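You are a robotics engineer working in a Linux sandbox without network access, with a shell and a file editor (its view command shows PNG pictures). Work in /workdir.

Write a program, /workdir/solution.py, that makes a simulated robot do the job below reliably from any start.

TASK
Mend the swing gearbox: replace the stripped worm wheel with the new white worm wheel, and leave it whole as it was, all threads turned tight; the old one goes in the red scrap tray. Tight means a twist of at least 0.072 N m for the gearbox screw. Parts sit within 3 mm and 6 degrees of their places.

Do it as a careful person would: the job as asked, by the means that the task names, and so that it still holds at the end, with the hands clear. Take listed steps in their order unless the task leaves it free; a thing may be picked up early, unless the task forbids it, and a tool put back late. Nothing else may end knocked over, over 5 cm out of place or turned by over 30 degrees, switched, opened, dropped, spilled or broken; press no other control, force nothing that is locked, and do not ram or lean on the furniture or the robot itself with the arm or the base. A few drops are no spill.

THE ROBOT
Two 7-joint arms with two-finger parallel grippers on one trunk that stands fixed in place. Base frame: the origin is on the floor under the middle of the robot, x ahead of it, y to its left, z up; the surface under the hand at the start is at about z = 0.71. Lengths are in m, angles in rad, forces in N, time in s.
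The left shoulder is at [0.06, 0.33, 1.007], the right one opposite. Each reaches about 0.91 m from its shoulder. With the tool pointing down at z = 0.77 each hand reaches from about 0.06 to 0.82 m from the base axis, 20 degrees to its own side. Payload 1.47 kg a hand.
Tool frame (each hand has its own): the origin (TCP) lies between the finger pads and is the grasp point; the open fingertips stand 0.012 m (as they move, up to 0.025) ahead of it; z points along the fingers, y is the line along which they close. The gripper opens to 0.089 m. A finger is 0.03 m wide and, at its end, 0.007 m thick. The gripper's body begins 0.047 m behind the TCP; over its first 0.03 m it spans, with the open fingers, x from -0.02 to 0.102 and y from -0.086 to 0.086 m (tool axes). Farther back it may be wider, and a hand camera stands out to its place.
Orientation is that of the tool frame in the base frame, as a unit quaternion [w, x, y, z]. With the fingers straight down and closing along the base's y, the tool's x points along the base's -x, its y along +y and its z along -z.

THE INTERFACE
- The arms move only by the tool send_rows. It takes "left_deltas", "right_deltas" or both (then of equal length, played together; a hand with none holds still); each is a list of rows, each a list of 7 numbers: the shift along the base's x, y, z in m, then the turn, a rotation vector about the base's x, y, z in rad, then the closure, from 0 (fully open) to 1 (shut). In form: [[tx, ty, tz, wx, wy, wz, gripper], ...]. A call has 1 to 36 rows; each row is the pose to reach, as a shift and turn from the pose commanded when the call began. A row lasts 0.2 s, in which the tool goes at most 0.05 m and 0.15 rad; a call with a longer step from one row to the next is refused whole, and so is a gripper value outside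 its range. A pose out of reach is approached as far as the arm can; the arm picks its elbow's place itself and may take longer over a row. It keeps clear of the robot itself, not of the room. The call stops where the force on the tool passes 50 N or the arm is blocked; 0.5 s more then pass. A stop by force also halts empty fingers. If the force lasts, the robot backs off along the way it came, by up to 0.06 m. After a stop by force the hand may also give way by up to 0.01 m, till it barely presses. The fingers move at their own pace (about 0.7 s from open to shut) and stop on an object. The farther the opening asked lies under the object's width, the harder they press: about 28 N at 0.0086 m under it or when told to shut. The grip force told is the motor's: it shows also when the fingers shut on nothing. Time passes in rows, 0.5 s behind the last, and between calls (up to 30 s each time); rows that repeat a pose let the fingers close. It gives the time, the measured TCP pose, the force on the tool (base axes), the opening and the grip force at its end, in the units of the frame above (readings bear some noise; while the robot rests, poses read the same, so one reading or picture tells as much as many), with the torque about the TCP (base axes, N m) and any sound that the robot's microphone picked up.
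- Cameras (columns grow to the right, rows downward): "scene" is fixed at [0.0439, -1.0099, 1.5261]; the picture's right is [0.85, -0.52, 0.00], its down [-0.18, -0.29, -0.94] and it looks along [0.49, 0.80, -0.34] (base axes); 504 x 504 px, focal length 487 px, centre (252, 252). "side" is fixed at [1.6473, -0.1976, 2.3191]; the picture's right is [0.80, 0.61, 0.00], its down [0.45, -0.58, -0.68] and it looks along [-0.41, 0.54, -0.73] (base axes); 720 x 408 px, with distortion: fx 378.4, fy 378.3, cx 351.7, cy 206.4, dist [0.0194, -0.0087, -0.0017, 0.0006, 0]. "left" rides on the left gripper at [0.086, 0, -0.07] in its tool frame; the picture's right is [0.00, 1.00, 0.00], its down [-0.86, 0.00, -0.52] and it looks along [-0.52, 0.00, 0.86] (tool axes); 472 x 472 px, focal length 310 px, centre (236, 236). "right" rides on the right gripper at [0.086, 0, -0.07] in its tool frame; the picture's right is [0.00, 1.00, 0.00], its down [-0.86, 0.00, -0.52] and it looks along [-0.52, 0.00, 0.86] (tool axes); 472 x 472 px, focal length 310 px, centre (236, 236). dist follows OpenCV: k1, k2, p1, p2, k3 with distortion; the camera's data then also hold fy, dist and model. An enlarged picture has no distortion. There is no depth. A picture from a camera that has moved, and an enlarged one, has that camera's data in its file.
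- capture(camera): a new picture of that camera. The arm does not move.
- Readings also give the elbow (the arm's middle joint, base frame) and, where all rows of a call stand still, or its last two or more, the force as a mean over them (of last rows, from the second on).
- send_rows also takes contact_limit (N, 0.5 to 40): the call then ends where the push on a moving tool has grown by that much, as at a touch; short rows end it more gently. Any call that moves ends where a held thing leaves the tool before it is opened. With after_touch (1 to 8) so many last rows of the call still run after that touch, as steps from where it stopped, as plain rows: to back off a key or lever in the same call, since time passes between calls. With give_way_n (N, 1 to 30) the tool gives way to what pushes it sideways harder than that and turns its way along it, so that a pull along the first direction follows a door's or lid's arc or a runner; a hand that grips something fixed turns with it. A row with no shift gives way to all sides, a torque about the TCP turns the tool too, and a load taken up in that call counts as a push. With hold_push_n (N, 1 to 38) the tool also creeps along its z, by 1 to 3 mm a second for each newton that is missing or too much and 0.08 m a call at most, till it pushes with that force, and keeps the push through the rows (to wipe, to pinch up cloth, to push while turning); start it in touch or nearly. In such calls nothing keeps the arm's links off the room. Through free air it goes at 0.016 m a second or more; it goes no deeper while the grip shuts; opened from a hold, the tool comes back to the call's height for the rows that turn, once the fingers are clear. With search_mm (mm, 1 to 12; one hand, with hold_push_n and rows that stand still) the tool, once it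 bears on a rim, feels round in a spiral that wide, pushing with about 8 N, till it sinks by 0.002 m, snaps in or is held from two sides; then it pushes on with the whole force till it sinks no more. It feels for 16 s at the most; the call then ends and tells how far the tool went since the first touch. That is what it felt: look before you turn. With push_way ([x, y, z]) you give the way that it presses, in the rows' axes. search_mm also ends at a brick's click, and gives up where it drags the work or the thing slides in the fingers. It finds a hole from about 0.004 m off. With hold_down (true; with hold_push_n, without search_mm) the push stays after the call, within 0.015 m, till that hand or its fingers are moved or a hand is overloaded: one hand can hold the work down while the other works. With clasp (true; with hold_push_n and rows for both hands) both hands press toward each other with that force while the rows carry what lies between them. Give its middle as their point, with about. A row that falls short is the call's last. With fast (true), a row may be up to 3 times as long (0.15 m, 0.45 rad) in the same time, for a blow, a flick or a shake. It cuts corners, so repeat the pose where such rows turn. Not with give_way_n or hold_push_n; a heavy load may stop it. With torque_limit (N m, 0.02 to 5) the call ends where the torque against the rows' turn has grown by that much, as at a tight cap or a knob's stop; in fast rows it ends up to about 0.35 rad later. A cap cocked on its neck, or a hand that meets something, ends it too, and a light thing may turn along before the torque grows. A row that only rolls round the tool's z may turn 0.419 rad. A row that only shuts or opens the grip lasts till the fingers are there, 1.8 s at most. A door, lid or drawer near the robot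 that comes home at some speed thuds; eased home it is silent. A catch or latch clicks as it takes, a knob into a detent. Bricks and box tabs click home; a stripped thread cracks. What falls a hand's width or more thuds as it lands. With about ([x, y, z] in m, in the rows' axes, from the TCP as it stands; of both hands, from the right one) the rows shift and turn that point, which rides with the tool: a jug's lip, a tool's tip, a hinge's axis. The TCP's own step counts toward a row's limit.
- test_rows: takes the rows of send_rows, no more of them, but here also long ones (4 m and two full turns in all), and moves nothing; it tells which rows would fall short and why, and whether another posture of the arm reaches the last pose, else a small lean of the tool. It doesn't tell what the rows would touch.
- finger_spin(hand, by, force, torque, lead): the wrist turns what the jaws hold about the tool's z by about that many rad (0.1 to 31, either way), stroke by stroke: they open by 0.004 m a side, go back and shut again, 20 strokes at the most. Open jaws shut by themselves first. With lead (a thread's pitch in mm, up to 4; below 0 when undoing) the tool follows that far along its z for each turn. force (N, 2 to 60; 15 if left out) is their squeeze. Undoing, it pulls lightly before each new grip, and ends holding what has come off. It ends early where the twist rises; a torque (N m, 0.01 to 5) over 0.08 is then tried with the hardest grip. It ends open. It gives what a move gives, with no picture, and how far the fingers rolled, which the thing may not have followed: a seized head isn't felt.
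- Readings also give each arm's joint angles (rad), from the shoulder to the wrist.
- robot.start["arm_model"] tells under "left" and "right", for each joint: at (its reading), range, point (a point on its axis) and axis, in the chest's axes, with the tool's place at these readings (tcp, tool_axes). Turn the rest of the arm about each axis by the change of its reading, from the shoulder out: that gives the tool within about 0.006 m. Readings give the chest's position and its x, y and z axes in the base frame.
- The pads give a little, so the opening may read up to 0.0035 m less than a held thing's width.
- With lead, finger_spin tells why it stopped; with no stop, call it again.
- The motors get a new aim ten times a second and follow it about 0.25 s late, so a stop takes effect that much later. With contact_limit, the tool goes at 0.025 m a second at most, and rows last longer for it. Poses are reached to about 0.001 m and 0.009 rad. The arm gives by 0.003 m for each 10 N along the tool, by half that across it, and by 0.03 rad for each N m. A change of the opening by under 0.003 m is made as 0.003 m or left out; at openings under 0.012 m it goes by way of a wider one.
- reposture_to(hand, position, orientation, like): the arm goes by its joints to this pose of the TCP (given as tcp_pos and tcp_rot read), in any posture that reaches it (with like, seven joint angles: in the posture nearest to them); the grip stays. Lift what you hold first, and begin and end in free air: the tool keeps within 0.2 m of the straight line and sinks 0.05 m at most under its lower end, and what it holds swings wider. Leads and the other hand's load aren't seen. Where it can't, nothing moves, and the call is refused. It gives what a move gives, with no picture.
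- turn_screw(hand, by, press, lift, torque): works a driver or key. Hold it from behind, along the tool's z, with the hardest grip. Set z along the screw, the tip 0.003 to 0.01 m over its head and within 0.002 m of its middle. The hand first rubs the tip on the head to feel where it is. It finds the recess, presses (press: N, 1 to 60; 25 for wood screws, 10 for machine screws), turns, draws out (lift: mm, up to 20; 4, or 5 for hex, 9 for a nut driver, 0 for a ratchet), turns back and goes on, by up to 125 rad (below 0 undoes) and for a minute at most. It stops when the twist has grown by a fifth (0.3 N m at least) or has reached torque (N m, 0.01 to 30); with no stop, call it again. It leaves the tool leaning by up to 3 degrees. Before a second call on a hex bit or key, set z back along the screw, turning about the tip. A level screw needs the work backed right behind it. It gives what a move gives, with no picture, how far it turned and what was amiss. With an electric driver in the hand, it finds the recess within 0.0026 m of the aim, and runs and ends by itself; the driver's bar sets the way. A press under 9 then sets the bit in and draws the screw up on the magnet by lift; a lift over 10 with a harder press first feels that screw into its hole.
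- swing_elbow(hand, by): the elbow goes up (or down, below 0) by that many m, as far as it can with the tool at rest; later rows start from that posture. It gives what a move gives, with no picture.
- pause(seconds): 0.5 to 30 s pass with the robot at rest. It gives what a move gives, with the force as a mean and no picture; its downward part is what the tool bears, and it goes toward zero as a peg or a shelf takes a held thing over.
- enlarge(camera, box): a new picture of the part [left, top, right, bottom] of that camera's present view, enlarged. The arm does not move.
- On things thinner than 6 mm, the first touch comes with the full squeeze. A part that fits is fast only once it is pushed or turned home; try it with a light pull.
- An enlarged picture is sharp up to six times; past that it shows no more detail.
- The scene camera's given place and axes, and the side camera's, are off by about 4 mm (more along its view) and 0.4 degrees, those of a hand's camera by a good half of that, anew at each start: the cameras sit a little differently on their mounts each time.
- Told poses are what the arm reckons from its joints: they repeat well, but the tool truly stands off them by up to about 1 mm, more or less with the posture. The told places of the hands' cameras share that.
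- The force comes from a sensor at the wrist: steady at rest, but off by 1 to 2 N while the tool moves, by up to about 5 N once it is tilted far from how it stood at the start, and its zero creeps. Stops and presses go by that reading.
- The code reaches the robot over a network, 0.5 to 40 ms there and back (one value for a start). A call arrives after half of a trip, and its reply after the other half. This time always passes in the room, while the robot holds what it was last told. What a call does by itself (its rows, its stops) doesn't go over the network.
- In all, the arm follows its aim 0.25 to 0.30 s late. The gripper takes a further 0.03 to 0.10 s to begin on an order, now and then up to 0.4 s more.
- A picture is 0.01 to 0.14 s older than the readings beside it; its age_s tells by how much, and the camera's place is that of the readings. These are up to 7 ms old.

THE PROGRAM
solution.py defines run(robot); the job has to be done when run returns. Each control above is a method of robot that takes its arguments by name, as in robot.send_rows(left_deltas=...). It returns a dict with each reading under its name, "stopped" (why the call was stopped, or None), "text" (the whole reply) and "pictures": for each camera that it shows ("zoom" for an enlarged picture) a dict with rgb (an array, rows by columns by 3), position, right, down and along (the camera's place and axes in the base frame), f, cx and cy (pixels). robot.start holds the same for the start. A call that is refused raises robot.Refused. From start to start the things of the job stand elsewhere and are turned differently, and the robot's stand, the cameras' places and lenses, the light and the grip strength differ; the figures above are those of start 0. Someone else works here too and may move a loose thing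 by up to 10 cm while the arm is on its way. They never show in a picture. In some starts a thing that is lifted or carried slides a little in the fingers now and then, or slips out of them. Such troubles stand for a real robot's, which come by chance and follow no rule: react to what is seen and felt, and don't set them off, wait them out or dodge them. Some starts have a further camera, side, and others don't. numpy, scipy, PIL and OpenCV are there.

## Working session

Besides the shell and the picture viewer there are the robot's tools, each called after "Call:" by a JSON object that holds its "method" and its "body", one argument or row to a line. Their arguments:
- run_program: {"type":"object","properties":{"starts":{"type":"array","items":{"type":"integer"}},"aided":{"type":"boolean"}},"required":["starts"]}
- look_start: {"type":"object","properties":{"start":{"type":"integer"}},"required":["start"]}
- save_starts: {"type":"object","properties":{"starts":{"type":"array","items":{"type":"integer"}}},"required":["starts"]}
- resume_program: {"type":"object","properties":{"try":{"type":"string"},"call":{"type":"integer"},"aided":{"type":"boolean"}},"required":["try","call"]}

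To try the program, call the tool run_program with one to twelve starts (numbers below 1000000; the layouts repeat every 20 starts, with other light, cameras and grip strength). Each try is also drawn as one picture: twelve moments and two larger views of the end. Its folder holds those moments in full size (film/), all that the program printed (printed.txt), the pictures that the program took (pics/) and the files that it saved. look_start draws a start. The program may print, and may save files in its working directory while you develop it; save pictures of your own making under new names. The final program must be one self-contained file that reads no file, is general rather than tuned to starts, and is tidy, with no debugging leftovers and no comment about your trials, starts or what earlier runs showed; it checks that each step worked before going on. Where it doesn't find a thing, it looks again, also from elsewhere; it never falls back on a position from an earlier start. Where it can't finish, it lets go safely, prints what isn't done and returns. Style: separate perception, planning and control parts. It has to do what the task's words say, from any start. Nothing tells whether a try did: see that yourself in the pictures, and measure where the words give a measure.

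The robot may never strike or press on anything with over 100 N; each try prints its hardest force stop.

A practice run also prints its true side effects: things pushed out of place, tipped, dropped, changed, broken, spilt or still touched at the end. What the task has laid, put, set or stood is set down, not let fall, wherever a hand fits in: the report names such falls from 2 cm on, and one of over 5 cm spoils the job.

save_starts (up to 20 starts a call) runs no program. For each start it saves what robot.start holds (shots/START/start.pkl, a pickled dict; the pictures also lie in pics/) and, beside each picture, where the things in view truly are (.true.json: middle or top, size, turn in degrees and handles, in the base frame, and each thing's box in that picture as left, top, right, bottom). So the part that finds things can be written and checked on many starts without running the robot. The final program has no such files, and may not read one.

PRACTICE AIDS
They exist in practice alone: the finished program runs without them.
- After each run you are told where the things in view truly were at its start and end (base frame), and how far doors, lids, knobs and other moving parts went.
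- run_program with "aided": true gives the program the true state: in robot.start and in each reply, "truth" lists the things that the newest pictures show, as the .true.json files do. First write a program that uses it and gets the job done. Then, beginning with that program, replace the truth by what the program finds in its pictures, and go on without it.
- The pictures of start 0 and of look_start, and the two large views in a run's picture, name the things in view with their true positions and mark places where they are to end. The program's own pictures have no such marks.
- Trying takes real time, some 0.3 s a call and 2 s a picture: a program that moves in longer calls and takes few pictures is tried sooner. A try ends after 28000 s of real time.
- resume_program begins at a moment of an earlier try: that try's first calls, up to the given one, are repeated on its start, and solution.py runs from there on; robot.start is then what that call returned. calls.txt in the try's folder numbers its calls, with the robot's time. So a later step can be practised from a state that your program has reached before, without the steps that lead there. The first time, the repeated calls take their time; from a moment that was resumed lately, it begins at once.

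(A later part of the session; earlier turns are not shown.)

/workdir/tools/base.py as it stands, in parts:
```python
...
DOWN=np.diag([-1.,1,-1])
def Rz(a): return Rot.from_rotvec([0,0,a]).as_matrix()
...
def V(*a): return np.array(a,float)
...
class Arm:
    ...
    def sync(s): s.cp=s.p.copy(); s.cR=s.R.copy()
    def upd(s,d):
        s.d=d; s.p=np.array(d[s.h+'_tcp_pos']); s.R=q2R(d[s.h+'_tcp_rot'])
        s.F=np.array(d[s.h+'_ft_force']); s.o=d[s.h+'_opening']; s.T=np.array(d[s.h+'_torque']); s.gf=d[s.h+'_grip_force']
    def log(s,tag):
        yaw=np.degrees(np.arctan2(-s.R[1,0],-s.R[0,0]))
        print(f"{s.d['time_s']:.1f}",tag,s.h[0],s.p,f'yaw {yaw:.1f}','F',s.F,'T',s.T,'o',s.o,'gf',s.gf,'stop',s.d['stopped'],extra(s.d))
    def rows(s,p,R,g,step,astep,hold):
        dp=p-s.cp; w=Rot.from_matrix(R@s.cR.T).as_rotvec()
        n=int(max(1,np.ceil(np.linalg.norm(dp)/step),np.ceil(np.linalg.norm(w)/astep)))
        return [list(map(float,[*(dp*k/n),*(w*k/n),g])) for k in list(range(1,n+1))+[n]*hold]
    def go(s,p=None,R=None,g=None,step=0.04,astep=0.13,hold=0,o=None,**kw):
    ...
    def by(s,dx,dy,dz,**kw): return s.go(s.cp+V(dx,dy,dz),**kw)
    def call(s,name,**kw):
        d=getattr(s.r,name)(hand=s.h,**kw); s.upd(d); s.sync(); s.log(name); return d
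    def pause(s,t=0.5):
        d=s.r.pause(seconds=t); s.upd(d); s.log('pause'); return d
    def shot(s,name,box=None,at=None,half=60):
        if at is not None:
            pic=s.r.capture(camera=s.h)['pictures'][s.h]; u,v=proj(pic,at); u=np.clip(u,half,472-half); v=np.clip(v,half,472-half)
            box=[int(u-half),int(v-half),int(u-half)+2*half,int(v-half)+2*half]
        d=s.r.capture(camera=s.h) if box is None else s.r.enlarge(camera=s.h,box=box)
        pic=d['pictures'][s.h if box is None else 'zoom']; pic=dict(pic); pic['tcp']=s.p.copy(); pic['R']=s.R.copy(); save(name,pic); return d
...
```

View /workdir/tmp/b.png

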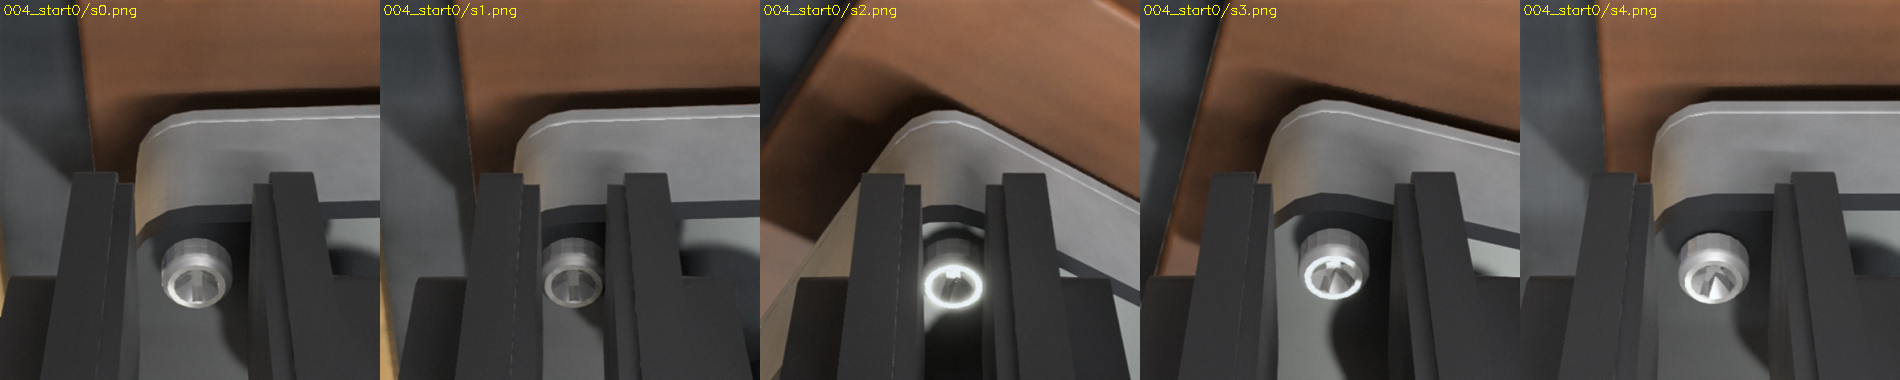

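```bash
cd /workdir; cat tools/base.py > solution.py; cat >> solution.py <<'E'
def run(robot):
    R=Arm(robot,'right'); L=Arm(robot,'left')
    B=[176,210,296,330]
    def T(n):
        for t in R.shot(n,box=B)['truth']:
            if t['name']=='gearbox screw' and abs(t['centre'][0]-0.468)<0.01 and t['centre'][1]<-0.17: print('   T',t['centre'],t['yaw'],t['tilt'],t['foot_top_z'])
    d=R.call('finger_spin',by=15,force=60,lead=0.7,torque=0.12); print(d.keys())
    T('s0')
    R.call('finger_spin',by=3,force=60,lead=0.7,torque=0.12)
    T('s1')
    R.call('finger_spin',by=3,force=60,lead=0.7,torque=0.2)
    T('s2')
    R.go(g=1,hold=2)
    for i in range(4):
        R.go(R=Rz(-0.3)@R.cR,astep=0.1)
        T('s3')
    for i in range(8):
        R.go(R=Rz(0.15)@R.cR,astep=0.16)
        T('s4')
E
```

```text
(no output)
```

Call:
{"method": "resume_program", "body": {
  "try": "004_start0",
  "call": 46,
  "aided": true
}}

```text
start 0: the program ran to its end; ended at 215 s after 31 calls; force stops 0; side effects: gear screw2 is still touched; picture: runs/005_start0/film.png
truly, at the start (base frame, m): pedestal fan motor middle [0.497, -0.101, 0.766], turned -88.0 degrees; white worm wheel middle [0.536, -0.286, 0.736], turned 135.0 degrees; black gearbox cover middle [0.498, -0.151, 0.788], turned -88.0 degrees; gearbox screw middle [0.466, -0.122, 0.773], turned -88.0 degrees; gearbox screw middle [0.468, -0.182, 0.773], turned -88.0 degrees; gearbox screw middle [0.53, -0.18, 0.773], turned -88.0 degrees; cream pull knob middle [0.498, -0.151, 0.823], turned -88.0 degrees; gear scrap top [0.509, 0.087, 0.714], turned -80.0 degrees; blue screwdriver middle [0.467, -0.34, 0.733], turned -90.0 degrees; gear board middle [0.515, -0.34, 0.721], turned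 -90.0 degrees; red scrap tray middle [0.509, 0.087, 0.722], turned -80.0 degrees; gearbox leaflet middle [0.706, -0.098, 0.844], turned -90.0 degrees; copper wire middle [0.63, 0.333, 0.718]
truly, at the end (base frame, m): pedestal fan motor middle [0.496, -0.106, 0.766], turned -88.0 degrees; white worm wheel middle [0.536, -0.286, 0.736], turned 135.0 degrees; black gearbox cover middle [0.497, -0.156, 0.788], turned -88.0 degrees; gearbox screw middle [0.467, -0.187, 0.773], turned -91.0 degrees; gearbox screw middle [0.529, -0.185, 0.773], turned -88.0 degrees; cream pull knob middle [0.38, -0.15, 0.723], turned -86.0 degrees; gear scrap top [0.509, 0.087, 0.714], turned -80.0 degrees; blue screwdriver middle [0.467, -0.34, 0.733], turned -90.0 degrees; gear board middle [0.515, -0.34, 0.721], turned -90.0 degrees; gearbox leaflet middle [0.706, -0.098, 0.844], turned -90.0 degrees; red scrap tray middle [0.509, 0.087, 0.722], turned -80.0 degrees; copper wire middle [0.63, 0.333, 0.718]
65, 0.78]
178.3 finger_spin r [ 0.4673 -0.1876  0.8017] yaw 50.6 F [ 0.1 -0.3  0.4] T [ 0.06 -0.01 -0.02] o 0.0143 gf 0.2 stop None fingers rolled: 3.002 | strokes: 2
   T [0.468, -0.187, 0.773] -91.0 0 [0.765, 0.78]
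202.7 finger_spin r [ 0.4672 -0.1874  0.8017] yaw 58.6 F [-0.3 -0.3  0.3] T [ 0.06 -0.04 -0.01] o 0.0147 gf 0.0 stop None fingers rolled: 3.002 | strokes: 3
   T [0.467, -0.187, 0.773] -93.0 0 [0.765, 0.78]
204.1 go r [ 0.4672 -0.1875  0.8017] yaw 58.6 F [ 0.1 -0.2 -0.2] T [ 0.06 -0.02  0.02] o 0.0088 gf 28.0 stop None 
205.2 go r [ 0.4671 -0.1872  0.8017] yaw 41.1 F [ 0.1  0.2 -0.3] T [ 0.01 -0.01  0.04] o 0.0088 gf 27.7 stop None 
   T [0.467, -0.187, 0.773] -93.0 0 [0.765, 0.78]
206.4 go r [ 0.4673 -0.1868  0.8019] yaw 24.1 F [ 0.2 -0.4 -0.2] T [0.08 0.   0.04] o 0.0088 gf 27.9 stop None 
   T [0.467, -0.187, 0.773] -93.0 0 [0.765, 0.78]
207.7 go r [ 0.4669 -0.1869  0.8021] yaw 6.9 F [-1.8  1.7  0.5] T [ 0.11 -0.01  0.01] o 0.0088 gf 27.8 stop None 
   T [0.467, -0.187, 0.773] -94.0 0 [0.765, 0.78]
208.9 go r [ 0.4669 -0.1868  0.8024] yaw -10.2 F [-4.  -0.2  2.6] T [0.1  0.09 0.04] o 0.0088 gf 28.3 stop None 
   T [0.467, -0.187, 0.773] -94.0 0 [0.765, 0.78]
209.7 go r [ 0.4673 -0.1869  0.8024] yaw -2.0 F [-3.1  0.3  2.1] T [ 0.1   0.08 -0.04] o 0.0088 gf 27.9 stop None 
   T [0.467, -0.187, 0.773] -94.0 0 [0.765, 0.78]
210.5 go r [ 0.4679 -0.187   0.8023] yaw 6.6 F [-1.   0.   2.9] T [ 0.08 -0.08 -0.04] o 0.0088 gf 28.1 stop None 
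   T [0.467, -0.187, 0.773] -93.0 0 [0.765, 0.78]
211.3 go r [ 0.4678 -0.1869  0.8022] yaw 15.2 F [0.8 1.8 1.9] T [ 0.11 -0.06 -0.01] o 0.0088 gf 28.0 stop None 
   T [0.467, -0.187, 0.773] -93.0 0 [0.765, 0.78]
212.1 go r [ 0.4677 -0.1868  0.802 ] yaw 23.9 F [0.4 2.5 3.1] T [ 0.13 -0.1  -0.03] o 0.0088 gf 28.3 stop None 
   T [0.467, -0.187, 0.773] -93.0 0 [0.765, 0.78]
212.9 go r [ 0.4672 -0.187   0.8021] yaw 32.3 F [1.5 2.5 0.5] T [ 0.08 -0.12 -0.07] o 0.0088 gf 28.1 stop None 
   T [0.467, -0.187, 0.773] -92.0 0 [0.765, 0.78]
213.7 go r [ 0.4669 -0.1872  0.8021] yaw 41.0 F [0.4 0.8 0.8] T [ 0.04 -0.02 -0.04] o 0.0088 gf 28.0 stop None 
   T [0.467, -0.187, 0.773] -92.0 0 [0.765, 0.78]
214.5 go r [ 0.4669 -0.1873  0.8021] yaw 49.5 F [ 0.5 -0.2  0.2] T [ 0.01 -0.04 -0.01] o 0.0088 gf 28.0 stop None 
   T [0.467, -0.187, 0.773] -92.0 0 [0.765, 0.78]
215.4 go r [ 0.4671 -0.1872  0.8021] yaw 58.2 F [ 0.1 -0.3  0. ] T [ 0.   -0.08 -0.02] o 0.0088 gf 27.7 stop None 
   T [0.467, -0.187, 0.773] -91.0 0 [0.765, 0.78]
```

```bash
cd /workdir; cut -c1-600 runs/005_start0/printed.txt
```

```text
168.1 finger_spin r [ 0.4681 -0.1867  0.802 ] yaw -137.5 F [-0.2 -0.4  0.3] T [ 0.07 -0.04 -0.01] o 0.0143 gf 0.1 stop None fingers rolled: 14.992 | strokes: 6
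dict_keys(['stopped', 'text', 'time_s', 'left_tcp_pos', 'left_tcp_rot', 'left_ft_force', 'left_mean force', 'left_torque', 'left_opening', 'left_grip_force', 'left_joint angles', 'left_elbow', 'right_tcp_pos', 'right_tcp_rot', 'right_ft_force', 'right_mean force', 'right_torque', 'right_opening', 'right_grip_force', 'right_joint angles', 'right_elbow', 'chest position', 'chest axes', 'fingers rolled', 'strokes', 'truth', 'pictures'])
   T [0.468, -0.187, 0.773] -88.0 0 [0.765, 0.78]
178.3 finger_spin r [ 0.4673 -0.1876  0.8017] yaw 50.6 F [ 0.1 -0.3  0.4] T [ 0.06 -0.01 -0.02] o 0.0143 gf 0.2 stop None fingers rolled: 3.002 | strokes: 2
   T [0.468, -0.187, 0.773] -91.0 0 [0.765, 0.78]
202.7 finger_spin r [ 0.4672 -0.1874  0.8017] yaw 58.6 F [-0.3 -0.3  0.3] T [ 0.06 -0.04 -0.01] o 0.0147 gf 0.0 stop None fingers rolled: 3.002 | strokes: 3
   T [0.467, -0.187, 0.773] -93.0 0 [0.765, 0.78]
204.1 go r [ 0.4672 -0.1875  0.8017] yaw 58.6 F [ 0.1 -0.2 -0.2] T [ 0.06 -0.02  0.02] o 0.0088 gf 28.0 stop None 
205.2 go r [ 0.4671 -0.1872  0.8017] yaw 41.1 F [ 0.1  0.2 -0.3] T [ 0.01 -0.01  0.04] o 0.0088 gf 27.7 stop None 
   T [0.467, -0.187, 0.773] -93.0 0 [0.765, 0.78]
206.4 go r [ 0.4673 -0.1868  0.8019] yaw 24.1 F [ 0.2 -0.4 -0.2] T [0.08 0.   0.04] o 0.0088 gf 27.9 stop None 
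   T [0.467, -0.187, 0.773] -93.0 0 [0.765, 0.78]
207.7 go r [ 0.4669 -0.1869  0.8021] yaw 6.9 F [-1.8  1.7  0.5] T [ 0.11 -0.01  0.01] o 0.0088 gf 27.8 stop None 
   T [0.467, -0.187, 0.773] -94.0 0 [0.765, 0.78]
208.9 go r [ 0.4669 -0.1868  0.8024] yaw -10.2 F [-4.  -0.2  2.6] T [0.1  0.09 0.04] o 0.0088 gf 28.3 stop None 
   T [0.467, -0.187, 0.773] -94.0 0 [0.765, 0.78]
209.7 go r [ 0.4673 -0.1869  0.8024] yaw -2.0 F [-3.1  0.3  2.1] T [ 0.1   0.08 -0.04] o 0.0088 gf 27.9 stop None 
   T [0.467, -0.187, 0.773] -94.0 0 [0.765, 0.78]
210.5 go r [ 0.4679 -0.187   0.8023] yaw 6.6 F [-1.   0.   2.9] T [ 0.08 -0.08 -0.04] o 0.0088 gf 28.1 stop None 
   T [0.467, -0.187, 0.773] -93.0 0 [0.765, 0.78]
211.3 go r [ 0.4678 -0.1869  0.8022] yaw 15.2 F [0.8 1.8 1.9] T [ 0.11 -0.06 -0.01] o 0.0088 gf 28.0 stop None 
   T [0.467, -0.187, 0.773] -93.0 0 [0.765, 0.78]
212.1 go r [ 0.4677 -0.1868  0.802 ] yaw 23.9 F [0.4 2.5 3.1] T [ 0.13 -0.1  -0.03] o 0.0088 gf 28.3 stop None 
   T [0.467, -0.187, 0.773] -93.0 0 [0.765, 0.78]
212.9 go r [ 0.4672 -0.187   0.8021] yaw 32.3 F [1.5 2.5 0.5] T [ 0.08 -0.12 -0.07] o 0.0088 gf 28.1 stop None 
   T [0.467, -0.187, 0.773] -92.0 0 [0.765, 0.78]
213.7 go r [ 0.4669 -0.1872  0.8021] yaw 41.0 F [0.4 0.8 0.8] T [ 0.04 -0.02 -0.04] o 0.0088 gf 28.0 stop None 
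   T [0.467, -0.187, 0.773] -92.0 0 [0.765, 0.78]
214.5 go r [ 0.4669 -0.1873  0.8021] yaw 49.5 F [ 0.5 -0.2  0.2] T [ 0.01 -0.04 -0.01] o 0.0088 gf 28.0 stop None 
   T [0.467, -0.187, 0.773] -92.0 0 [0.765, 0.78]
215.4 go r [ 0.4671 -0.1872  0.8021] yaw 58.2 F [ 0.1 -0.3  0. ] T [ 0.   -0.08 -0.02] o 0.0088 gf 27.7 stop None 
   T [0.467, -0.187, 0.773] -91.0 0 [0.765, 0.78]
```

```bash
cd /workdir; sed -n 45,52p runs/005_start0/calls.txt; cat tools/base.py > solution.py; cat >> solution.py <<'E'
import time
def run(robot):
    R=Arm(robot,'right'); L=Arm(robot,'left')
    B=[176,210,296,330]
    def T(n,s):
        for t in R.shot(n,box=B)['truth']:
            if t['name']=='gearbox screw' and np.linalg.norm(V(*t['centre'][:2])-s[:2])<0.01: print('   T',t['centre'],t['yaw'],t['tilt'],t['foot_top_z'])
    s=V(0.4662,-0.1268,0)
    R.go(s+V(0,0,0.83),DOWN,o=0.014)
    R.go(s+V(0,0,0.78),contact_limit=3)
    R.by(0,0,0.0001,hold=1)
    R.go(g=1,hold=1)
    T('a0',s)
    for lim,st in ((0.03,0.05),(0.05,0.05),(0.07,0.05),(0.07,0.2),(0.1,0.2)):
        print('lim',lim,st)
        R.go(R=Rz(-0.6)@R.cR,astep=st,torque_limit=lim)
        T('a1',s); R.pause(1)
        R.go(o=0.014); R.go(R=DOWN,astep=0.4); R.go(g=1,hold=1)
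    for i in range(5):
        R.go(R=Rz(0.2)@R.cR,astep=0.1)
        T('a2',s)
E
```

```text
45 114.0 s finger_spin
46 114.0 s enlarge
47 168.1 s finger_spin
48 168.1 s enlarge
49 178.3 s finger_spin
50 178.4 s enlarge
51 202.7 s finger_spin
52 202.7 s enlarge
```

Call:
{"method": "resume_program", "body": {
  "try": "003_start0",
  "call": 29,
  "aided": true
}}

```text
start 0: the program ran to its end; ended at 75 s after 45 calls; force stops 0; side effects: gear screw1 is still touched; picture: runs/006_start0/film.png
truly, at the start (base frame, m): pedestal fan motor middle [0.497, -0.101, 0.766], turned -88.0 degrees; white worm wheel middle [0.536, -0.286, 0.736], turned 135.0 degrees; black gearbox cover middle [0.498, -0.151, 0.788], turned -88.0 degrees; gearbox screw middle [0.466, -0.122, 0.773], turned -88.0 degrees; gearbox screw middle [0.468, -0.182, 0.773], turned -88.0 degrees; gearbox screw middle [0.53, -0.18, 0.773], turned -88.0 degrees; cream pull knob middle [0.498, -0.151, 0.823], turned -88.0 degrees; gear scrap top [0.509, 0.087, 0.714], turned -80.0 degrees; blue screwdriver middle [0.467, -0.34, 0.733], turned -90.0 degrees; gear board middle [0.515, -0.34, 0.721], turned -90.0 degrees; red scrap tray middle [0.509, 0.087, 0.722], turned -80.0 degrees; gearbox leaflet middle [0.706, -0.098, 0.844], turned -90.0 degrees; copper wire middle [0.63, 0.333, 0.718]
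truly, at the end (base frame, m): pedestal fan motor middle [0.497, -0.106, 0.766], turned -88.0 degrees; white worm wheel middle [0.536, -0.286, 0.736], turned 135.0 degrees; black gearbox cover middle [0.498, -0.156, 0.788], turned -88.0 degrees; gearbox screw middle [0.466, -0.127, 0.773], turned -63.0 degrees; gearbox screw middle [0.469, -0.187, 0.773], turned -88.0 degrees; gearbox screw middle [0.531, -0.185, 0.773], turned -88.0 degrees; cream pull knob middle [0.38, -0.15, 0.723], turned -86.0 degrees; gear scrap top [0.509, 0.087, 0.714], turned -80.0 degrees; blue screwdriver middle [0.467, -0.34, 0.733], turned -90.0 degrees; gearbox leaflet middle [0.706, -0.098, 0.844], turned -90.0 degrees; red scrap tray middle [0.509, 0.087, 0.722], turned -80.0 degrees; gear board middle [0.515, -0.34, 0.721], turned -90.0 degrees; copper wire middle [0.63, 0.333, 0.718]
1 -0.1267  0.8016] yaw 0.3 F [0.  0.  0.1] T [0.   0.01 0.  ] o 0.0141 gf 0.0 stop None 
56.8 go r [ 0.4652 -0.1268  0.8016] yaw 0.3 F [0.3 0.5 0.3] T [-0.06 -0.01 -0.02] o 0.0088 gf 27.4 stop None 
lim 0.07 0.2
57.8 go r [ 0.4651 -0.1268  0.8021] yaw -5.0 F [-0.4  0.   0.7] T [ 0.02 -0.01 -0.03] o 0.0088 gf 28.3 stop stopped in row 2 (right hand): the torque grew by the amount asked; the commanded pose is now the measured one stopped in row 2 (right hand): the torque grew by the amount asked; the commanded pose is now the measured one
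   T [0.467, -0.127, 0.773] -94.0 0 [0.765, 0.78]
59.4 pause r [ 0.4651 -0.1268  0.8021] yaw -4.9 F [-0.2 -0.2  0.1] T [ 0.01 -0.01 -0.01] o 0.0088 gf 27.6 stop None 
60.3 go r [ 0.465  -0.1268  0.8021] yaw -4.9 F [ 0.   0.  -0.1] T [ 0.   -0.01  0.  ] o 0.0141 gf 0.1 stop None 
61.0 go r [ 0.4651 -0.1268  0.802 ] yaw 0.3 F [-0.1 -0.1  0. ] T [ 0.02 -0.01  0.  ] o 0.0141 gf 0.1 stop None 
62.2 go r [ 0.4651 -0.127   0.802 ] yaw 0.3 F [-0.1 -0.4  0.4] T [-0.01  0.03  0.  ] o 0.0088 gf 28.0 stop None 
lim 0.1 0.2
63.8 go r [ 0.4653 -0.1261  0.8019] yaw -34.0 F [-0.3  2.6  0.2] T [0.11 0.05 0.  ] o 0.0088 gf 27.6 stop None 
   T [0.467, -0.127, 0.773] -102.0 0 [0.765, 0.78]
65.3 pause r [ 0.4653 -0.1261  0.8019] yaw -34.0 F [-0.5  2.8  0.1] T [ 0.07  0.04 -0.02] o 0.0088 gf 28.0 stop None 
66.3 go r [ 0.4651 -0.1267  0.8017] yaw -34.1 F [-0.3  0.   0. ] T [ 0.   -0.04  0.  ] o 0.0136 gf 0.0 stop None 
67.2 go r [ 0.4649 -0.1261  0.8018] yaw 0.2 F [ 0.1 -0.4 -0.2] T [ 0.07  0.02 -0.01] o 0.0136 gf 0.1 stop None 
68.4 go r [ 0.4658 -0.1269  0.8018] yaw 0.2 F [ 0.6 -1.5  0.5] T [-0.02 -0.04  0.02] o 0.0088 gf 27.6 stop None 
69.5 go r [ 0.4655 -0.1272  0.8018] yaw 11.7 F [ 0.6 -1.7  0.5] T [-0.06 -0.07  0.01] o 0.0088 gf 27.5 stop None 
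   T [0.467, -0.127, 0.773] -101.0 0 [0.765, 0.78]
70.8 go r [ 0.4654 -0.1274  0.8018] yaw 23.1 F [ 2.2 -0.7  0.1] T [ 0.   -0.03 -0.04] o 0.0088 gf 27.9 stop None 
   T [0.467, -0.127, 0.773] -95.0 0 [0.765, 0.78]
72.1 go r [ 0.4653 -0.1276  0.8018] yaw 34.6 F [ 1.  -2.5  0.2] T [-0.02 -0.1   0.  ] o 0.0088 gf 28.1 stop None 
   T [0.467, -0.127, 0.773] -84.0 0 [0.765, 0.78]
73.3 go r [ 0.4653 -0.1277  0.8018] yaw 45.8 F [ 1.8 -2.1  0.1] T [-0.07 -0.02 -0.01] o 0.0088 gf 28.2 stop None 
   T [0.466, -0.127, 0.773] -74.0 0 [0.765, 0.78]
74.5 go r [ 0.4656 -0.128   0.8019] yaw 57.2 F [ 0.9 -2.5  0.1] T [-0.08  0.    0.  ] o 0.0088 gf 28.2 stop None 
   T [0.466, -0.127, 0.773] -63.0 0 [0.765, 0.78]
```

```bash
cd /workdir; cut -c1-230 runs/006_start0/printed.txt
```

```text
34.7 go r [ 0.466  -0.1272  0.8296] yaw 0.0 F [ 0.1  0.2 -0.2] T [-0.04  0.02  0.  ] o 0.0143 gf 0.0 stop None 
36.7 go r [ 0.4656 -0.1264  0.8016] yaw 0.0 F [-0.5  0.3  1. ] T [-0.05 -0.05  0.  ] o 0.0143 gf 0.0 stop stopped in row 2 (right hand): the force on the tool changed by as much as was asked; the commanded pose now lies on the row
37.7 go r [ 0.4656 -0.1266  0.8016] yaw 0.0 F [-0.3  0.   0.3] T [0. 0. 0.] o 0.0143 gf 0.2 stop None 
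39.0 go r [ 0.4656 -0.1267  0.8016] yaw 0.0 F [ 0.1 -0.5  0. ] T [0.03 0.07 0.03] o 0.0088 gf 28.6 stop None 
   T [0.467, -0.127, 0.773] -88.0 0 [0.765, 0.78]
lim 0.03 0.05
40.0 go r [ 0.4656 -0.1267  0.8016] yaw -1.4 F [-0.1 -0.1  0.2] T [ 0.    0.01 -0.02] o 0.0088 gf 27.9 stop stopped in row 2 (right hand): the torque grew by the amount asked; the commanded pose is now the measured one stopped in 
   T [0.467, -0.127, 0.773] -89.0 0 [0.765, 0.78]
41.6 pause r [ 0.4656 -0.1267  0.8016] yaw -1.3 F [ 0.  -0.2  0.4] T [0.03 0.   0.01] o 0.0088 gf 27.6 stop None 
42.6 go r [ 0.4656 -0.1266  0.8016] yaw -1.3 F [-0.3 -0.2  0.1] T [ 0.03 -0.03 -0.01] o 0.0141 gf 0.3 stop None 
43.3 go r [ 0.4657 -0.1269  0.8017] yaw 0.1 F [-0.6  0.   0.2] T [ 0.01 -0.06  0.  ] o 0.0141 gf 0.1 stop None 
44.5 go r [ 0.4654 -0.1268  0.8018] yaw 0.2 F [ 0.3 -0.5  0.1] T [ 0.03  0.01 -0.01] o 0.0088 gf 28.0 stop None 
lim 0.05 0.05
45.4 go r [ 0.4654 -0.1267  0.8018] yaw -1.8 F [0.1 0.2 0.4] T [-0.04  0.02 -0.03] o 0.0088 gf 27.6 stop stopped in row 3 (right hand): the torque grew by the amount asked; the commanded pose is now the measured one stopped in row
   T [0.467, -0.127, 0.773] -91.0 0 [0.765, 0.78]
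47.0 pause r [ 0.4654 -0.1267  0.8018] yaw -1.8 F [ 0.2  0.1 -0.1] T [-0.03  0.   -0.01] o 0.0088 gf 27.8 stop None 
48.0 go r [ 0.4654 -0.1267  0.8018] yaw -1.8 F [-0.2  0.3 -0.1] T [-0.05 -0.04 -0.01] o 0.0141 gf 0.1 stop None 
48.7 go r [ 0.4653 -0.1266  0.8018] yaw -0.2 F [-0.1  0.   0.1] T [-0.01 -0.01  0.  ] o 0.0141 gf 0.1 stop None 
49.9 go r [ 0.4653 -0.1268  0.8017] yaw 0.3 F [-0.1 -0.4 -0.1] T [-0.03 -0.02 -0.01] o 0.0088 gf 27.6 stop None 
lim 0.07 0.05
52.4 go r [ 0.4652 -0.1264  0.8017] yaw -11.9 F [ 0.  -0.3  0.4] T [ 0.05  0.02 -0.03] o 0.0088 gf 28.1 stop stopped in row 5 (right hand): the torque grew by the amount asked; the commanded pose is now the measured one stopped in
   T [0.467, -0.127, 0.773] -99.0 0 [0.765, 0.78]
54.0 pause r [ 0.4652 -0.1264  0.8017] yaw -11.8 F [ 0.5 -0.3  0. ] T [ 0.05  0.05 -0.01] o 0.0088 gf 27.8 stop None 
54.9 go r [ 0.4651 -0.1264  0.8017] yaw -11.8 F [ 0.2 -0.1  0. ] T [0.02 0.02 0.  ] o 0.0141 gf 0.1 stop None 
55.7 go r [ 0.4651 -0.1267  0.8016] yaw 0.3 F [0.  0.  0.1] T [0.   0.01 0.  ] o 0.0141 gf 0.0 stop None 
56.8 go r [ 0.4652 -0.1268  0.8016] yaw 0.3 F [0.3 0.5 0.3] T [-0.06 -0.01 -0.02] o 0.0088 gf 27.4 stop None 
lim 0.07 0.2
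57.8 go r [ 0.4651 -0.1268  0.8021] yaw -5.0 F [-0.4  0.   0.7] T [ 0.02 -0.01 -0.03] o 0.0088 gf 28.3 stop stopped in row 2 (right hand): the torque grew by the amount asked; the commanded pose is now the measured one stopped in 
   T [0.467, -0.127, 0.773] -94.0 0 [0.765, 0.78]
59.4 pause r [ 0.4651 -0.1268  0.8021] yaw -4.9 F [-0.2 -0.2  0.1] T [ 0.01 -0.01 -0.01] o 0.0088 gf 27.6 stop None 
60.3 go r [ 0.465  -0.1268  0.8021] yaw -4.9 F [ 0.   0.  -0.1] T [ 0.   -0.01  0.  ] o 0.0141 gf 0.1 stop None 
61.0 go r [ 0.4651 -0.1268  0.802 ] yaw 0.3 F [-0.1 -0.1  0. ] T [ 0.02 -0.01  0.  ] o 0.0141 gf 0.1 stop None 
62.2 go r [ 0.4651 -0.127   0.802 ] yaw 0.3 F [-0.1 -0.4  0.4] T [-0.01  0.03  0.  ] o 0.0088 gf 28.0 stop None 
lim 0.1 0.2
63.8 go r [ 0.4653 -0.1261  0.8019] yaw -34.0 F [-0.3  2.6  0.2] T [0.11 0.05 0.  ] o 0.0088 gf 27.6 stop None 
   T [0.467, -0.127, 0.773] -102.0 0 [0.765, 0.78]
65.3 pause r [ 0.4653 -0.1261  0.8019] yaw -34.0 F [-0.5  2.8  0.1] T [ 0.07  0.04 -0.02] o 0.0088 gf 28.0 stop None 
66.3 go r [ 0.4651 -0.1267  0.8017] yaw -34.1 F [-0.3  0.   0. ] T [ 0.   -0.04  0.  ] o 0.0136 gf 0.0 stop None 
67.2 go r [ 0.4649 -0.1261  0.8018] yaw 0.2 F [ 0.1 -0.4 -0.2] T [ 0.07  0.02 -0.01] o 0.0136 gf 0.1 stop None 
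68.4 go r [ 0.4658 -0.1269  0.8018] yaw 0.2 F [ 0.6 -1.5  0.5] T [-0.02 -0.04  0.02] o 0.0088 gf 27.6 stop None 
69.5 go r [ 0.4655 -0.1272  0.8018] yaw 11.7 F [ 0.6 -1.7  0.5] T [-0.06 -0.07  0.01] o 0.0088 gf 27.5 stop None 
   T [0.467, -0.127, 0.773] -101.0 0 [0.765, 0.78]
70.8 go r [ 0.4654 -0.1274  0.8018] yaw 23.1 F [ 2.2 -0.7  0.1] T [ 0.   -0.03 -0.04] o 0.0088 gf 27.9 stop None 
   T [0.467, -0.127, 0.773] -95.0 0 [0.765, 0.78]
72.1 go r [ 0.4653 -0.1276  0.8018] yaw 34.6 F [ 1.  -2.5  0.2] T [-0.02 -0.1   0.  ] o 0.0088 gf 28.1 stop None 
   T [0.467, -0.127, 0.773] -84.0 0 [0.765, 0.78]
73.3 go r [ 0.4653 -0.1277  0.8018] yaw 45.8 F [ 1.8 -2.1  0.1] T [-0.07 -0.02 -0.01] o 0.0088 gf 28.2 stop None 
   T [0.466, -0.127, 0.773] -74.0 0 [0.765, 0.78]
74.5 go r [ 0.4656 -0.128   0.8019] yaw 57.2 F [ 0.9 -2.5  0.1] T [-0.08  0.    0.  ] o 0.0088 gf 28.2 stop None 
   T [0.466, -0.127, 0.773] -63.0 0 [0.765, 0.78]
```

```bash
cd /workdir; cat > tools/rect.py <<'E'
import pickle,sys,numpy as np,cv2
def rect(pic,z,x0,x1,y0,y1,res):
    # top view: columns = +y, rows = +x
    xs=np.arange(x0,x1,res); ys=np.arange(y0,y1,res)
    X,Y=np.meshgrid(xs,ys,indexing='ij')
    q=np.stack([X,Y,np.full_like(X,z)],-1)-pic['position']; d=q@pic['along']
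    u=pic['cx']+pic['f']*(q@pic['right'])/d-0.5; v=pic['cy']+pic['f']*(q@pic['down'])/d-0.5
    return cv2.remap(np.ascontiguousarray(pic['rgb'][:,:,::-1]),u.astype('f4'),v.astype('f4'),cv2.INTER_CUBIC)
def gridlines(im,x0,x1,y0,y1,res,g=0.01):
    for x in np.arange(np.ceil(x0/g)*g,x1,g):
        r=int(round((x-x0)/res)); im[min(r,im.shape[0]-1),::4]=(0,255,0); cv2.putText(im,f'{x:.3f}',(0,r),0,0.35,(0,255,255),1)
    for k,y in enumerate(np.arange(np.ceil(y0/g)*g,y1,g)):
        c=int(round((y-y0)/res)); im[::4,min(c,im.shape[1]-1)]=(0,255,0); cv2.putText(im,f'{y:.2f}',(c-14,10+10*(k%2)),0,0.35,(0,255,255),1)
    return im
if __name__=='__main__':
    pic=pickle.load(open(sys.argv[1],'rb')); a=list(map(float,sys.argv[3:]))
    cv2.imwrite(sys.argv[2],gridlines(rect(pic,*a),*a[1:]))
E
python3 tools/rect.py runs/002_start0/brd.pkl tmp/r1.png 0.733 0.43 0.51 -0.46 -0.22 0.00017;python3 tools/rect.py runs/002_start0/brd.pkl tmp/r2.png 0.718 0.42 0.61 -0.46 -0.22 0.00017; python3 -c "
import cv2,numpy as np
cv2.imwrite('tmp/a.png',np.vstack([cv2.imread('tmp/r1.png'),cv2.imread('tmp/r2.png')]))"
```

```text
(no output)
```

View /workdir/tmp/a.png

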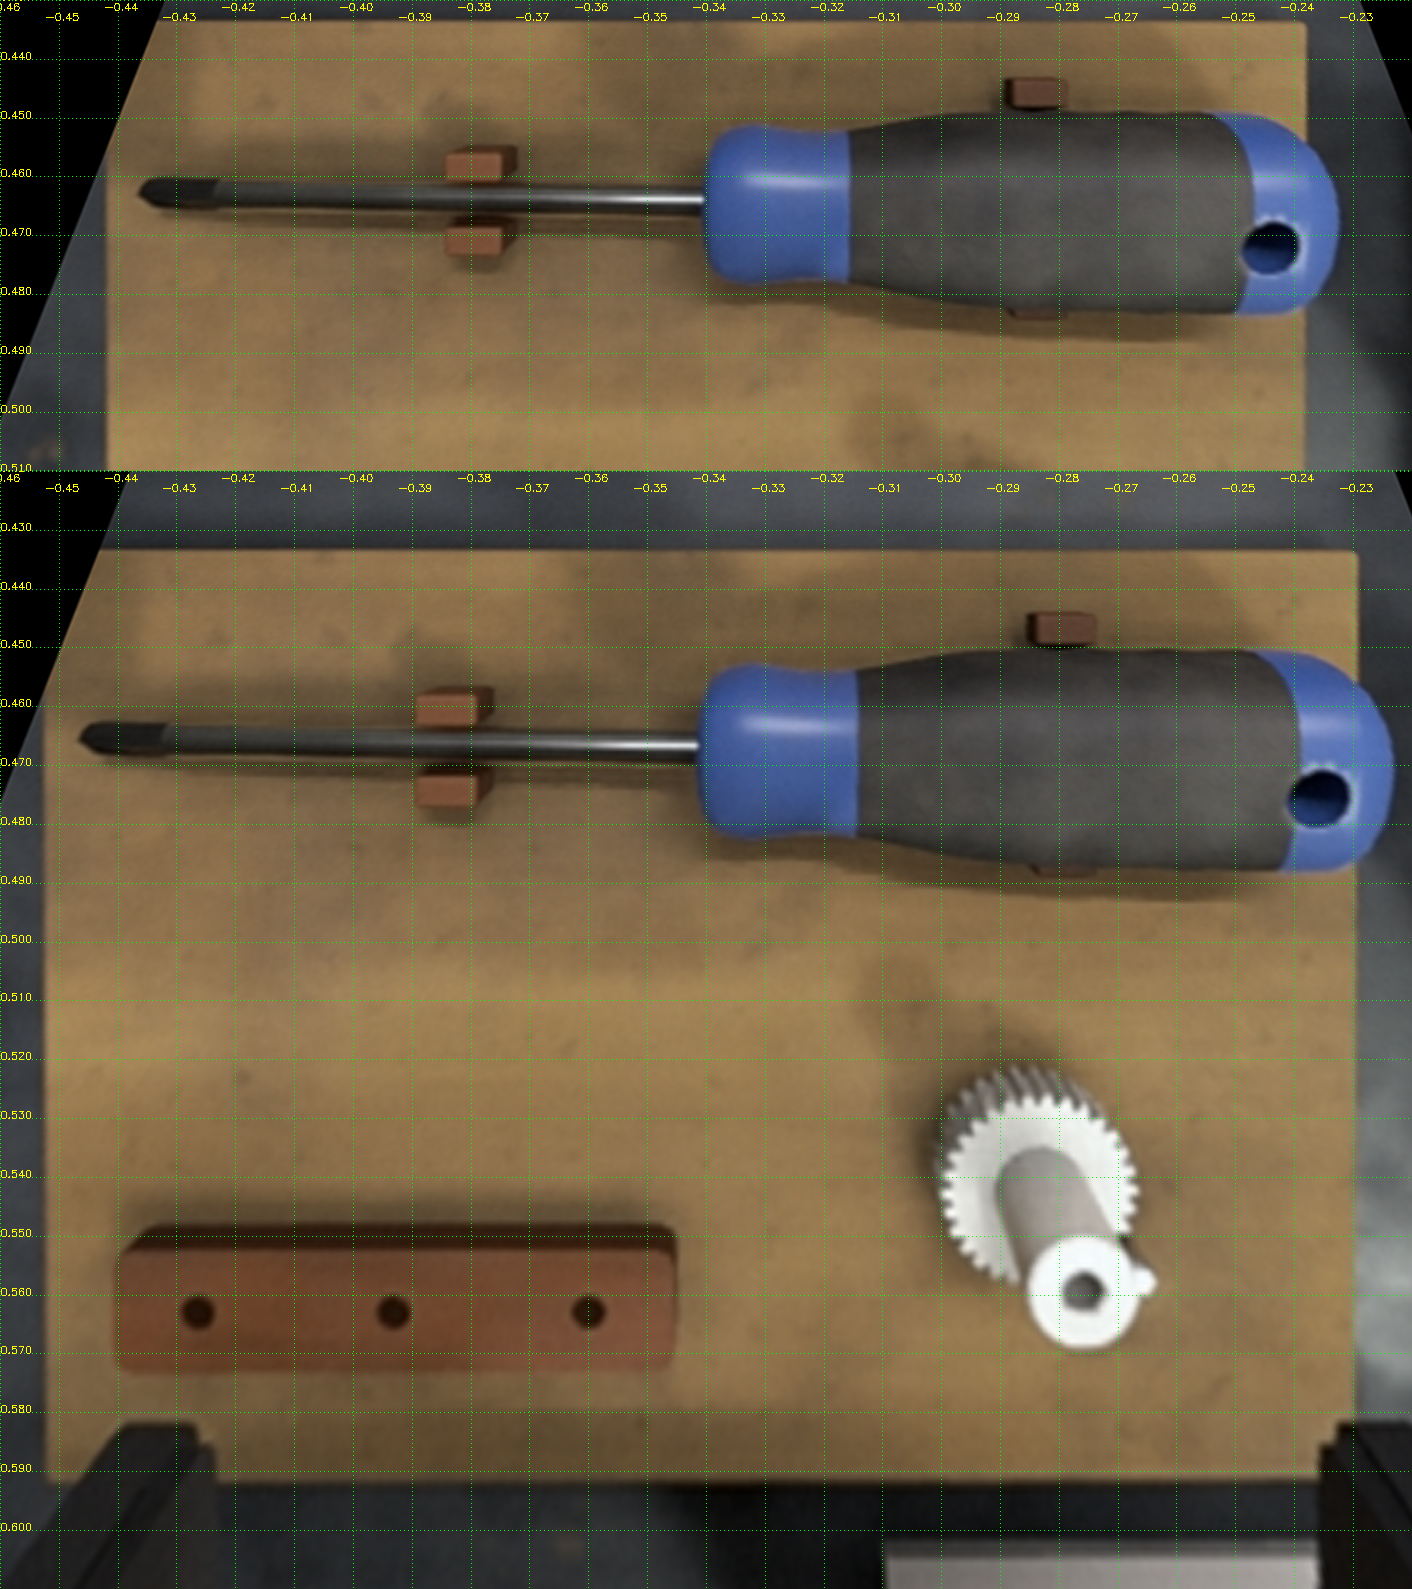

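```bash
cd /workdir; cat >> tools/base.py <<'E'
def roll_room(A):
    j=A.d[A.h+'_joint angles'][6]; sgn=1 if A.h=='right' else 1
    return j
def yaw_rows(A,a,g,dz=0.,base=0.,z0=0.,step=0.41):
    n=int(np.ceil(abs(a)/step)); return [[0,0,float(z0+dz*k/n),0,0,float(base+a*k/n),g] for k in range(1,n+1)]
def send(A,rows,tag='rows',**kw):
    d=A.r.send_rows(**{A.h+'_deltas':rows},**kw); A.upd(d); A.g=rows[-1][6]
    if d['stopped']: A.sync()
    else: A.cp=A.cp+V(*rows[-1][:3]); A.cR=Rot.from_rotvec(rows[-1][3:6]).as_matrix()@A.cR
    A.log(tag); return d
E
cat tools/base.py > solution.py; cat >> solution.py <<'E'
def run(robot):
    R=Arm(robot,'right'); L=Arm(robot,'left')
    B=[176,210,296,330]
    def T(n,s):
        for t in R.shot(n,box=B)['truth']:
            if t['name']=='gearbox screw' and np.linalg.norm(V(*t['centre'][:2])-s[:2])<0.01: print('   T',t['centre'],t['yaw'],t['tilt'],t['foot_top_z'])
    s=V(0.4660,-0.1270,0)
    go=1-0.015/0.089
    R.go(s+V(0,0,0.83),DOWN,o=0.015)
    R.go(s+V(0,0,0.78),contact_limit=3)
    R.go(s+V(0,0,R.p[2]+0.0004),hold=1)
    print(R.d['right_joint angles'])
    send(R,yaw_rows(R,-4.9,go)); print(R.d['right_joint angles'])
    for i in range(14):
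        send(R,[[0,0,0,0,0,0,1]]+yaw_rows(R,5.4,1,dz=0.0007*5.4/6.28),'turn'); print(R.d['right_joint angles'])
        if i>=3:
            R.by(0,0,0.0015); R.by(0,0,-0.0015)
        send(R,[[0,0,0,0,0,0,go]]+yaw_rows(R,-5.4,go),'back')
        T(f'a{i}',s)
E
```

```text
(no output)
```

Call:
{"method": "resume_program", "body": {
  "try": "003_start0",
  "call": 29,
  "aided": true
}}

```text
start 0: the program ran to its end; ended at 164 s after 68 calls; force stops 0; side effects: none; picture: runs/007_start0/film.png
truly, at the start (base frame, m): pedestal fan motor middle [0.497, -0.101, 0.766], turned -88.0 degrees; white worm wheel middle [0.536, -0.286, 0.736], turned 135.0 degrees; black gearbox cover middle [0.498, -0.151, 0.788], turned -88.0 degrees; gearbox screw middle [0.466, -0.122, 0.773], turned -88.0 degrees; gearbox screw middle [0.468, -0.182, 0.773], turned -88.0 degrees; gearbox screw middle [0.53, -0.18, 0.773], turned -88.0 degrees; cream pull knob middle [0.498, -0.151, 0.823], turned -88.0 degrees; gear scrap top [0.509, 0.087, 0.714], turned -80.0 degrees; blue screwdriver middle [0.467, -0.34, 0.733], turned -90.0 degrees; gear board middle [0.515, -0.34, 0.721], turned -90.0 degrees; red scrap tray middle [0.509, 0.087, 0.722], turned -80.0 degrees; gearbox leaflet middle [0.706, -0.098, 0.844], turned -90.0 degrees; copper wire middle [0.63, 0.333, 0.718]
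truly, at the end (base frame, m): pedestal fan motor middle [0.497, -0.106, 0.766], turned -88.0 degrees; white worm wheel middle [0.536, -0.286, 0.736], turned 135.0 degrees; black gearbox cover middle [0.498, -0.156, 0.788], turned -88.0 degrees; gearbox screw middle [0.466, -0.127, 0.778], turned 60.0 degrees; gearbox screw middle [0.468, -0.187, 0.773], turned -88.0 degrees; cream pull knob middle [0.38, -0.15, 0.723], turned -86.0 degrees; gear scrap top [0.509, 0.087, 0.714], turned -80.0 degrees; blue screwdriver middle [0.467, -0.34, 0.733], turned -90.0 degrees; gearbox leaflet middle [0.706, -0.098, 0.844], turned -90.0 degrees; red scrap tray middle [0.509, 0.087, 0.722], turned -80.0 degrees; gear board middle [0.515, -0.34, 0.721], turned -90.0 degrees; copper wire middle [0.63, 0.333, 0.718]
132.9 go r [ 0.4663 -0.1273  0.8098] yaw 28.6 F [-0.3 -0.1  2.3] T [ 0.02 -0.04  0.  ] o 0.0 gf 21.4 stop None 
136.6 back r [ 0.466  -0.1276  0.8087] yaw 78.8 F [-0.4 -0.1  0. ] T [ 0.02 -0.06 -0.01] o 0.0147 gf 0.0 stop None 
   T [0.466, -0.127, 0.778] 50.0 0 [0.77, 0.785]
140.6 turn r [ 0.4659 -0.1275  0.8096] yaw 28.6 F [ 0.1 -0.2  0.4] T [ 0.05 -0.05 -0.01] o 0.0 gf 21.8 stop None 
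[0.009, 0.22, 0.452, 2.3, -0.157, 0.642, -3.065]
141.5 go r [ 0.4657 -0.1277  0.8106] yaw 28.5 F [-0.2 -0.3  0. ] T [ 0.05 -0.03 -0.01] o 0.0 gf 22.9 stop stopped in row 1 (right hand): the held thing left the tool; the commanded pose is now the measured one stopped in row 1 (right hand): the held thing left the tool; the commanded pose is now the measured one
142.3 go r [ 0.4659 -0.1278  0.8095] yaw 28.5 F [-0.2 -0.4  0.2] T [ 0.09 -0.05  0.  ] o 0.0 gf 22.2 stop None 
146.0 back r [ 0.4658 -0.1277  0.8093] yaw 78.9 F [-0.2 -0.1 -0.1] T [ 0.03 -0.04  0.  ] o 0.0147 gf 0.2 stop None 
   T [0.466, -0.127, 0.778] -17.0 0 [0.77, 0.785]
148.1 turn r [ 0.4659 -0.1281  0.8095] yaw -164.0 F [-0.3 -0.2  0.3] T [ 0.06 -0.04 -0.01] o 0.0 gf 22.0 stop stopped in row 7 (right hand): the held thing left the tool; the commanded pose is now the measured one stopped in row 7 (right hand): the held thing left the tool; the commanded pose is now the measured one
[0.367, 0.202, 0.094, 2.293, -0.028, 0.651, 0.202]
148.8 go r [ 0.4659 -0.1281  0.8108] yaw -164.0 F [-0.2 -0.5 -0.1] T [ 0.09 -0.04 -0.01] o 0.0 gf 22.3 stop None 
149.6 go r [ 0.466  -0.128   0.8095] yaw -164.0 F [-0.1 -0.4 -0.1] T [ 0.08 -0.02 -0.01] o 0.0 gf 22.4 stop None 
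154.3 back r [ 0.4661 -0.1287  0.8089] yaw -18.9 F [-0.2 -0.1  0.2] T [ 0.03 -0.04 -0.01] o 0.0147 gf 0.0 stop None right hand out of reach, approached as far as the arm can: row 11 (row 11: joint 7 at its end (1 is at the shoulder); short by 0.0 m and 0.105 rad)
   T [0.466, -0.127, 0.778] 59.0 0 [0.77, 0.785]
158.1 turn r [ 0.466  -0.1295  0.8095] yaw -69.4 F [ 0.  -0.4  0. ] T [ 0.08  0.   -0.01] o 0.0 gf 22.6 stop None 
[1.778, 1.475, -1.66, 2.178, 1.438, 1.587, -2.335]
159.6 go r [ 0.4658 -0.1277  0.812 ] yaw -69.5 F [-0.4 -0.1  0.1] T [ 0.03 -0.07  0.  ] o 0.0 gf 23.0 stop None 
160.3 go r [ 0.4657 -0.1278  0.8099] yaw -69.5 F [-0.3 -0.2  0.1] T [ 0.04 -0.05  0.  ] o 0.0 gf 22.6 stop None 
164.1 back r [ 0.4658 -0.1279  0.8102] yaw -19.0 F [-0.2 -0.3  0.1] T [ 0.05 -0.03 -0.02] o 0.0147 gf 0.0 stop None 
   T [0.466, -0.127, 0.778] 60.0 0 [0.77, 0.785]
```

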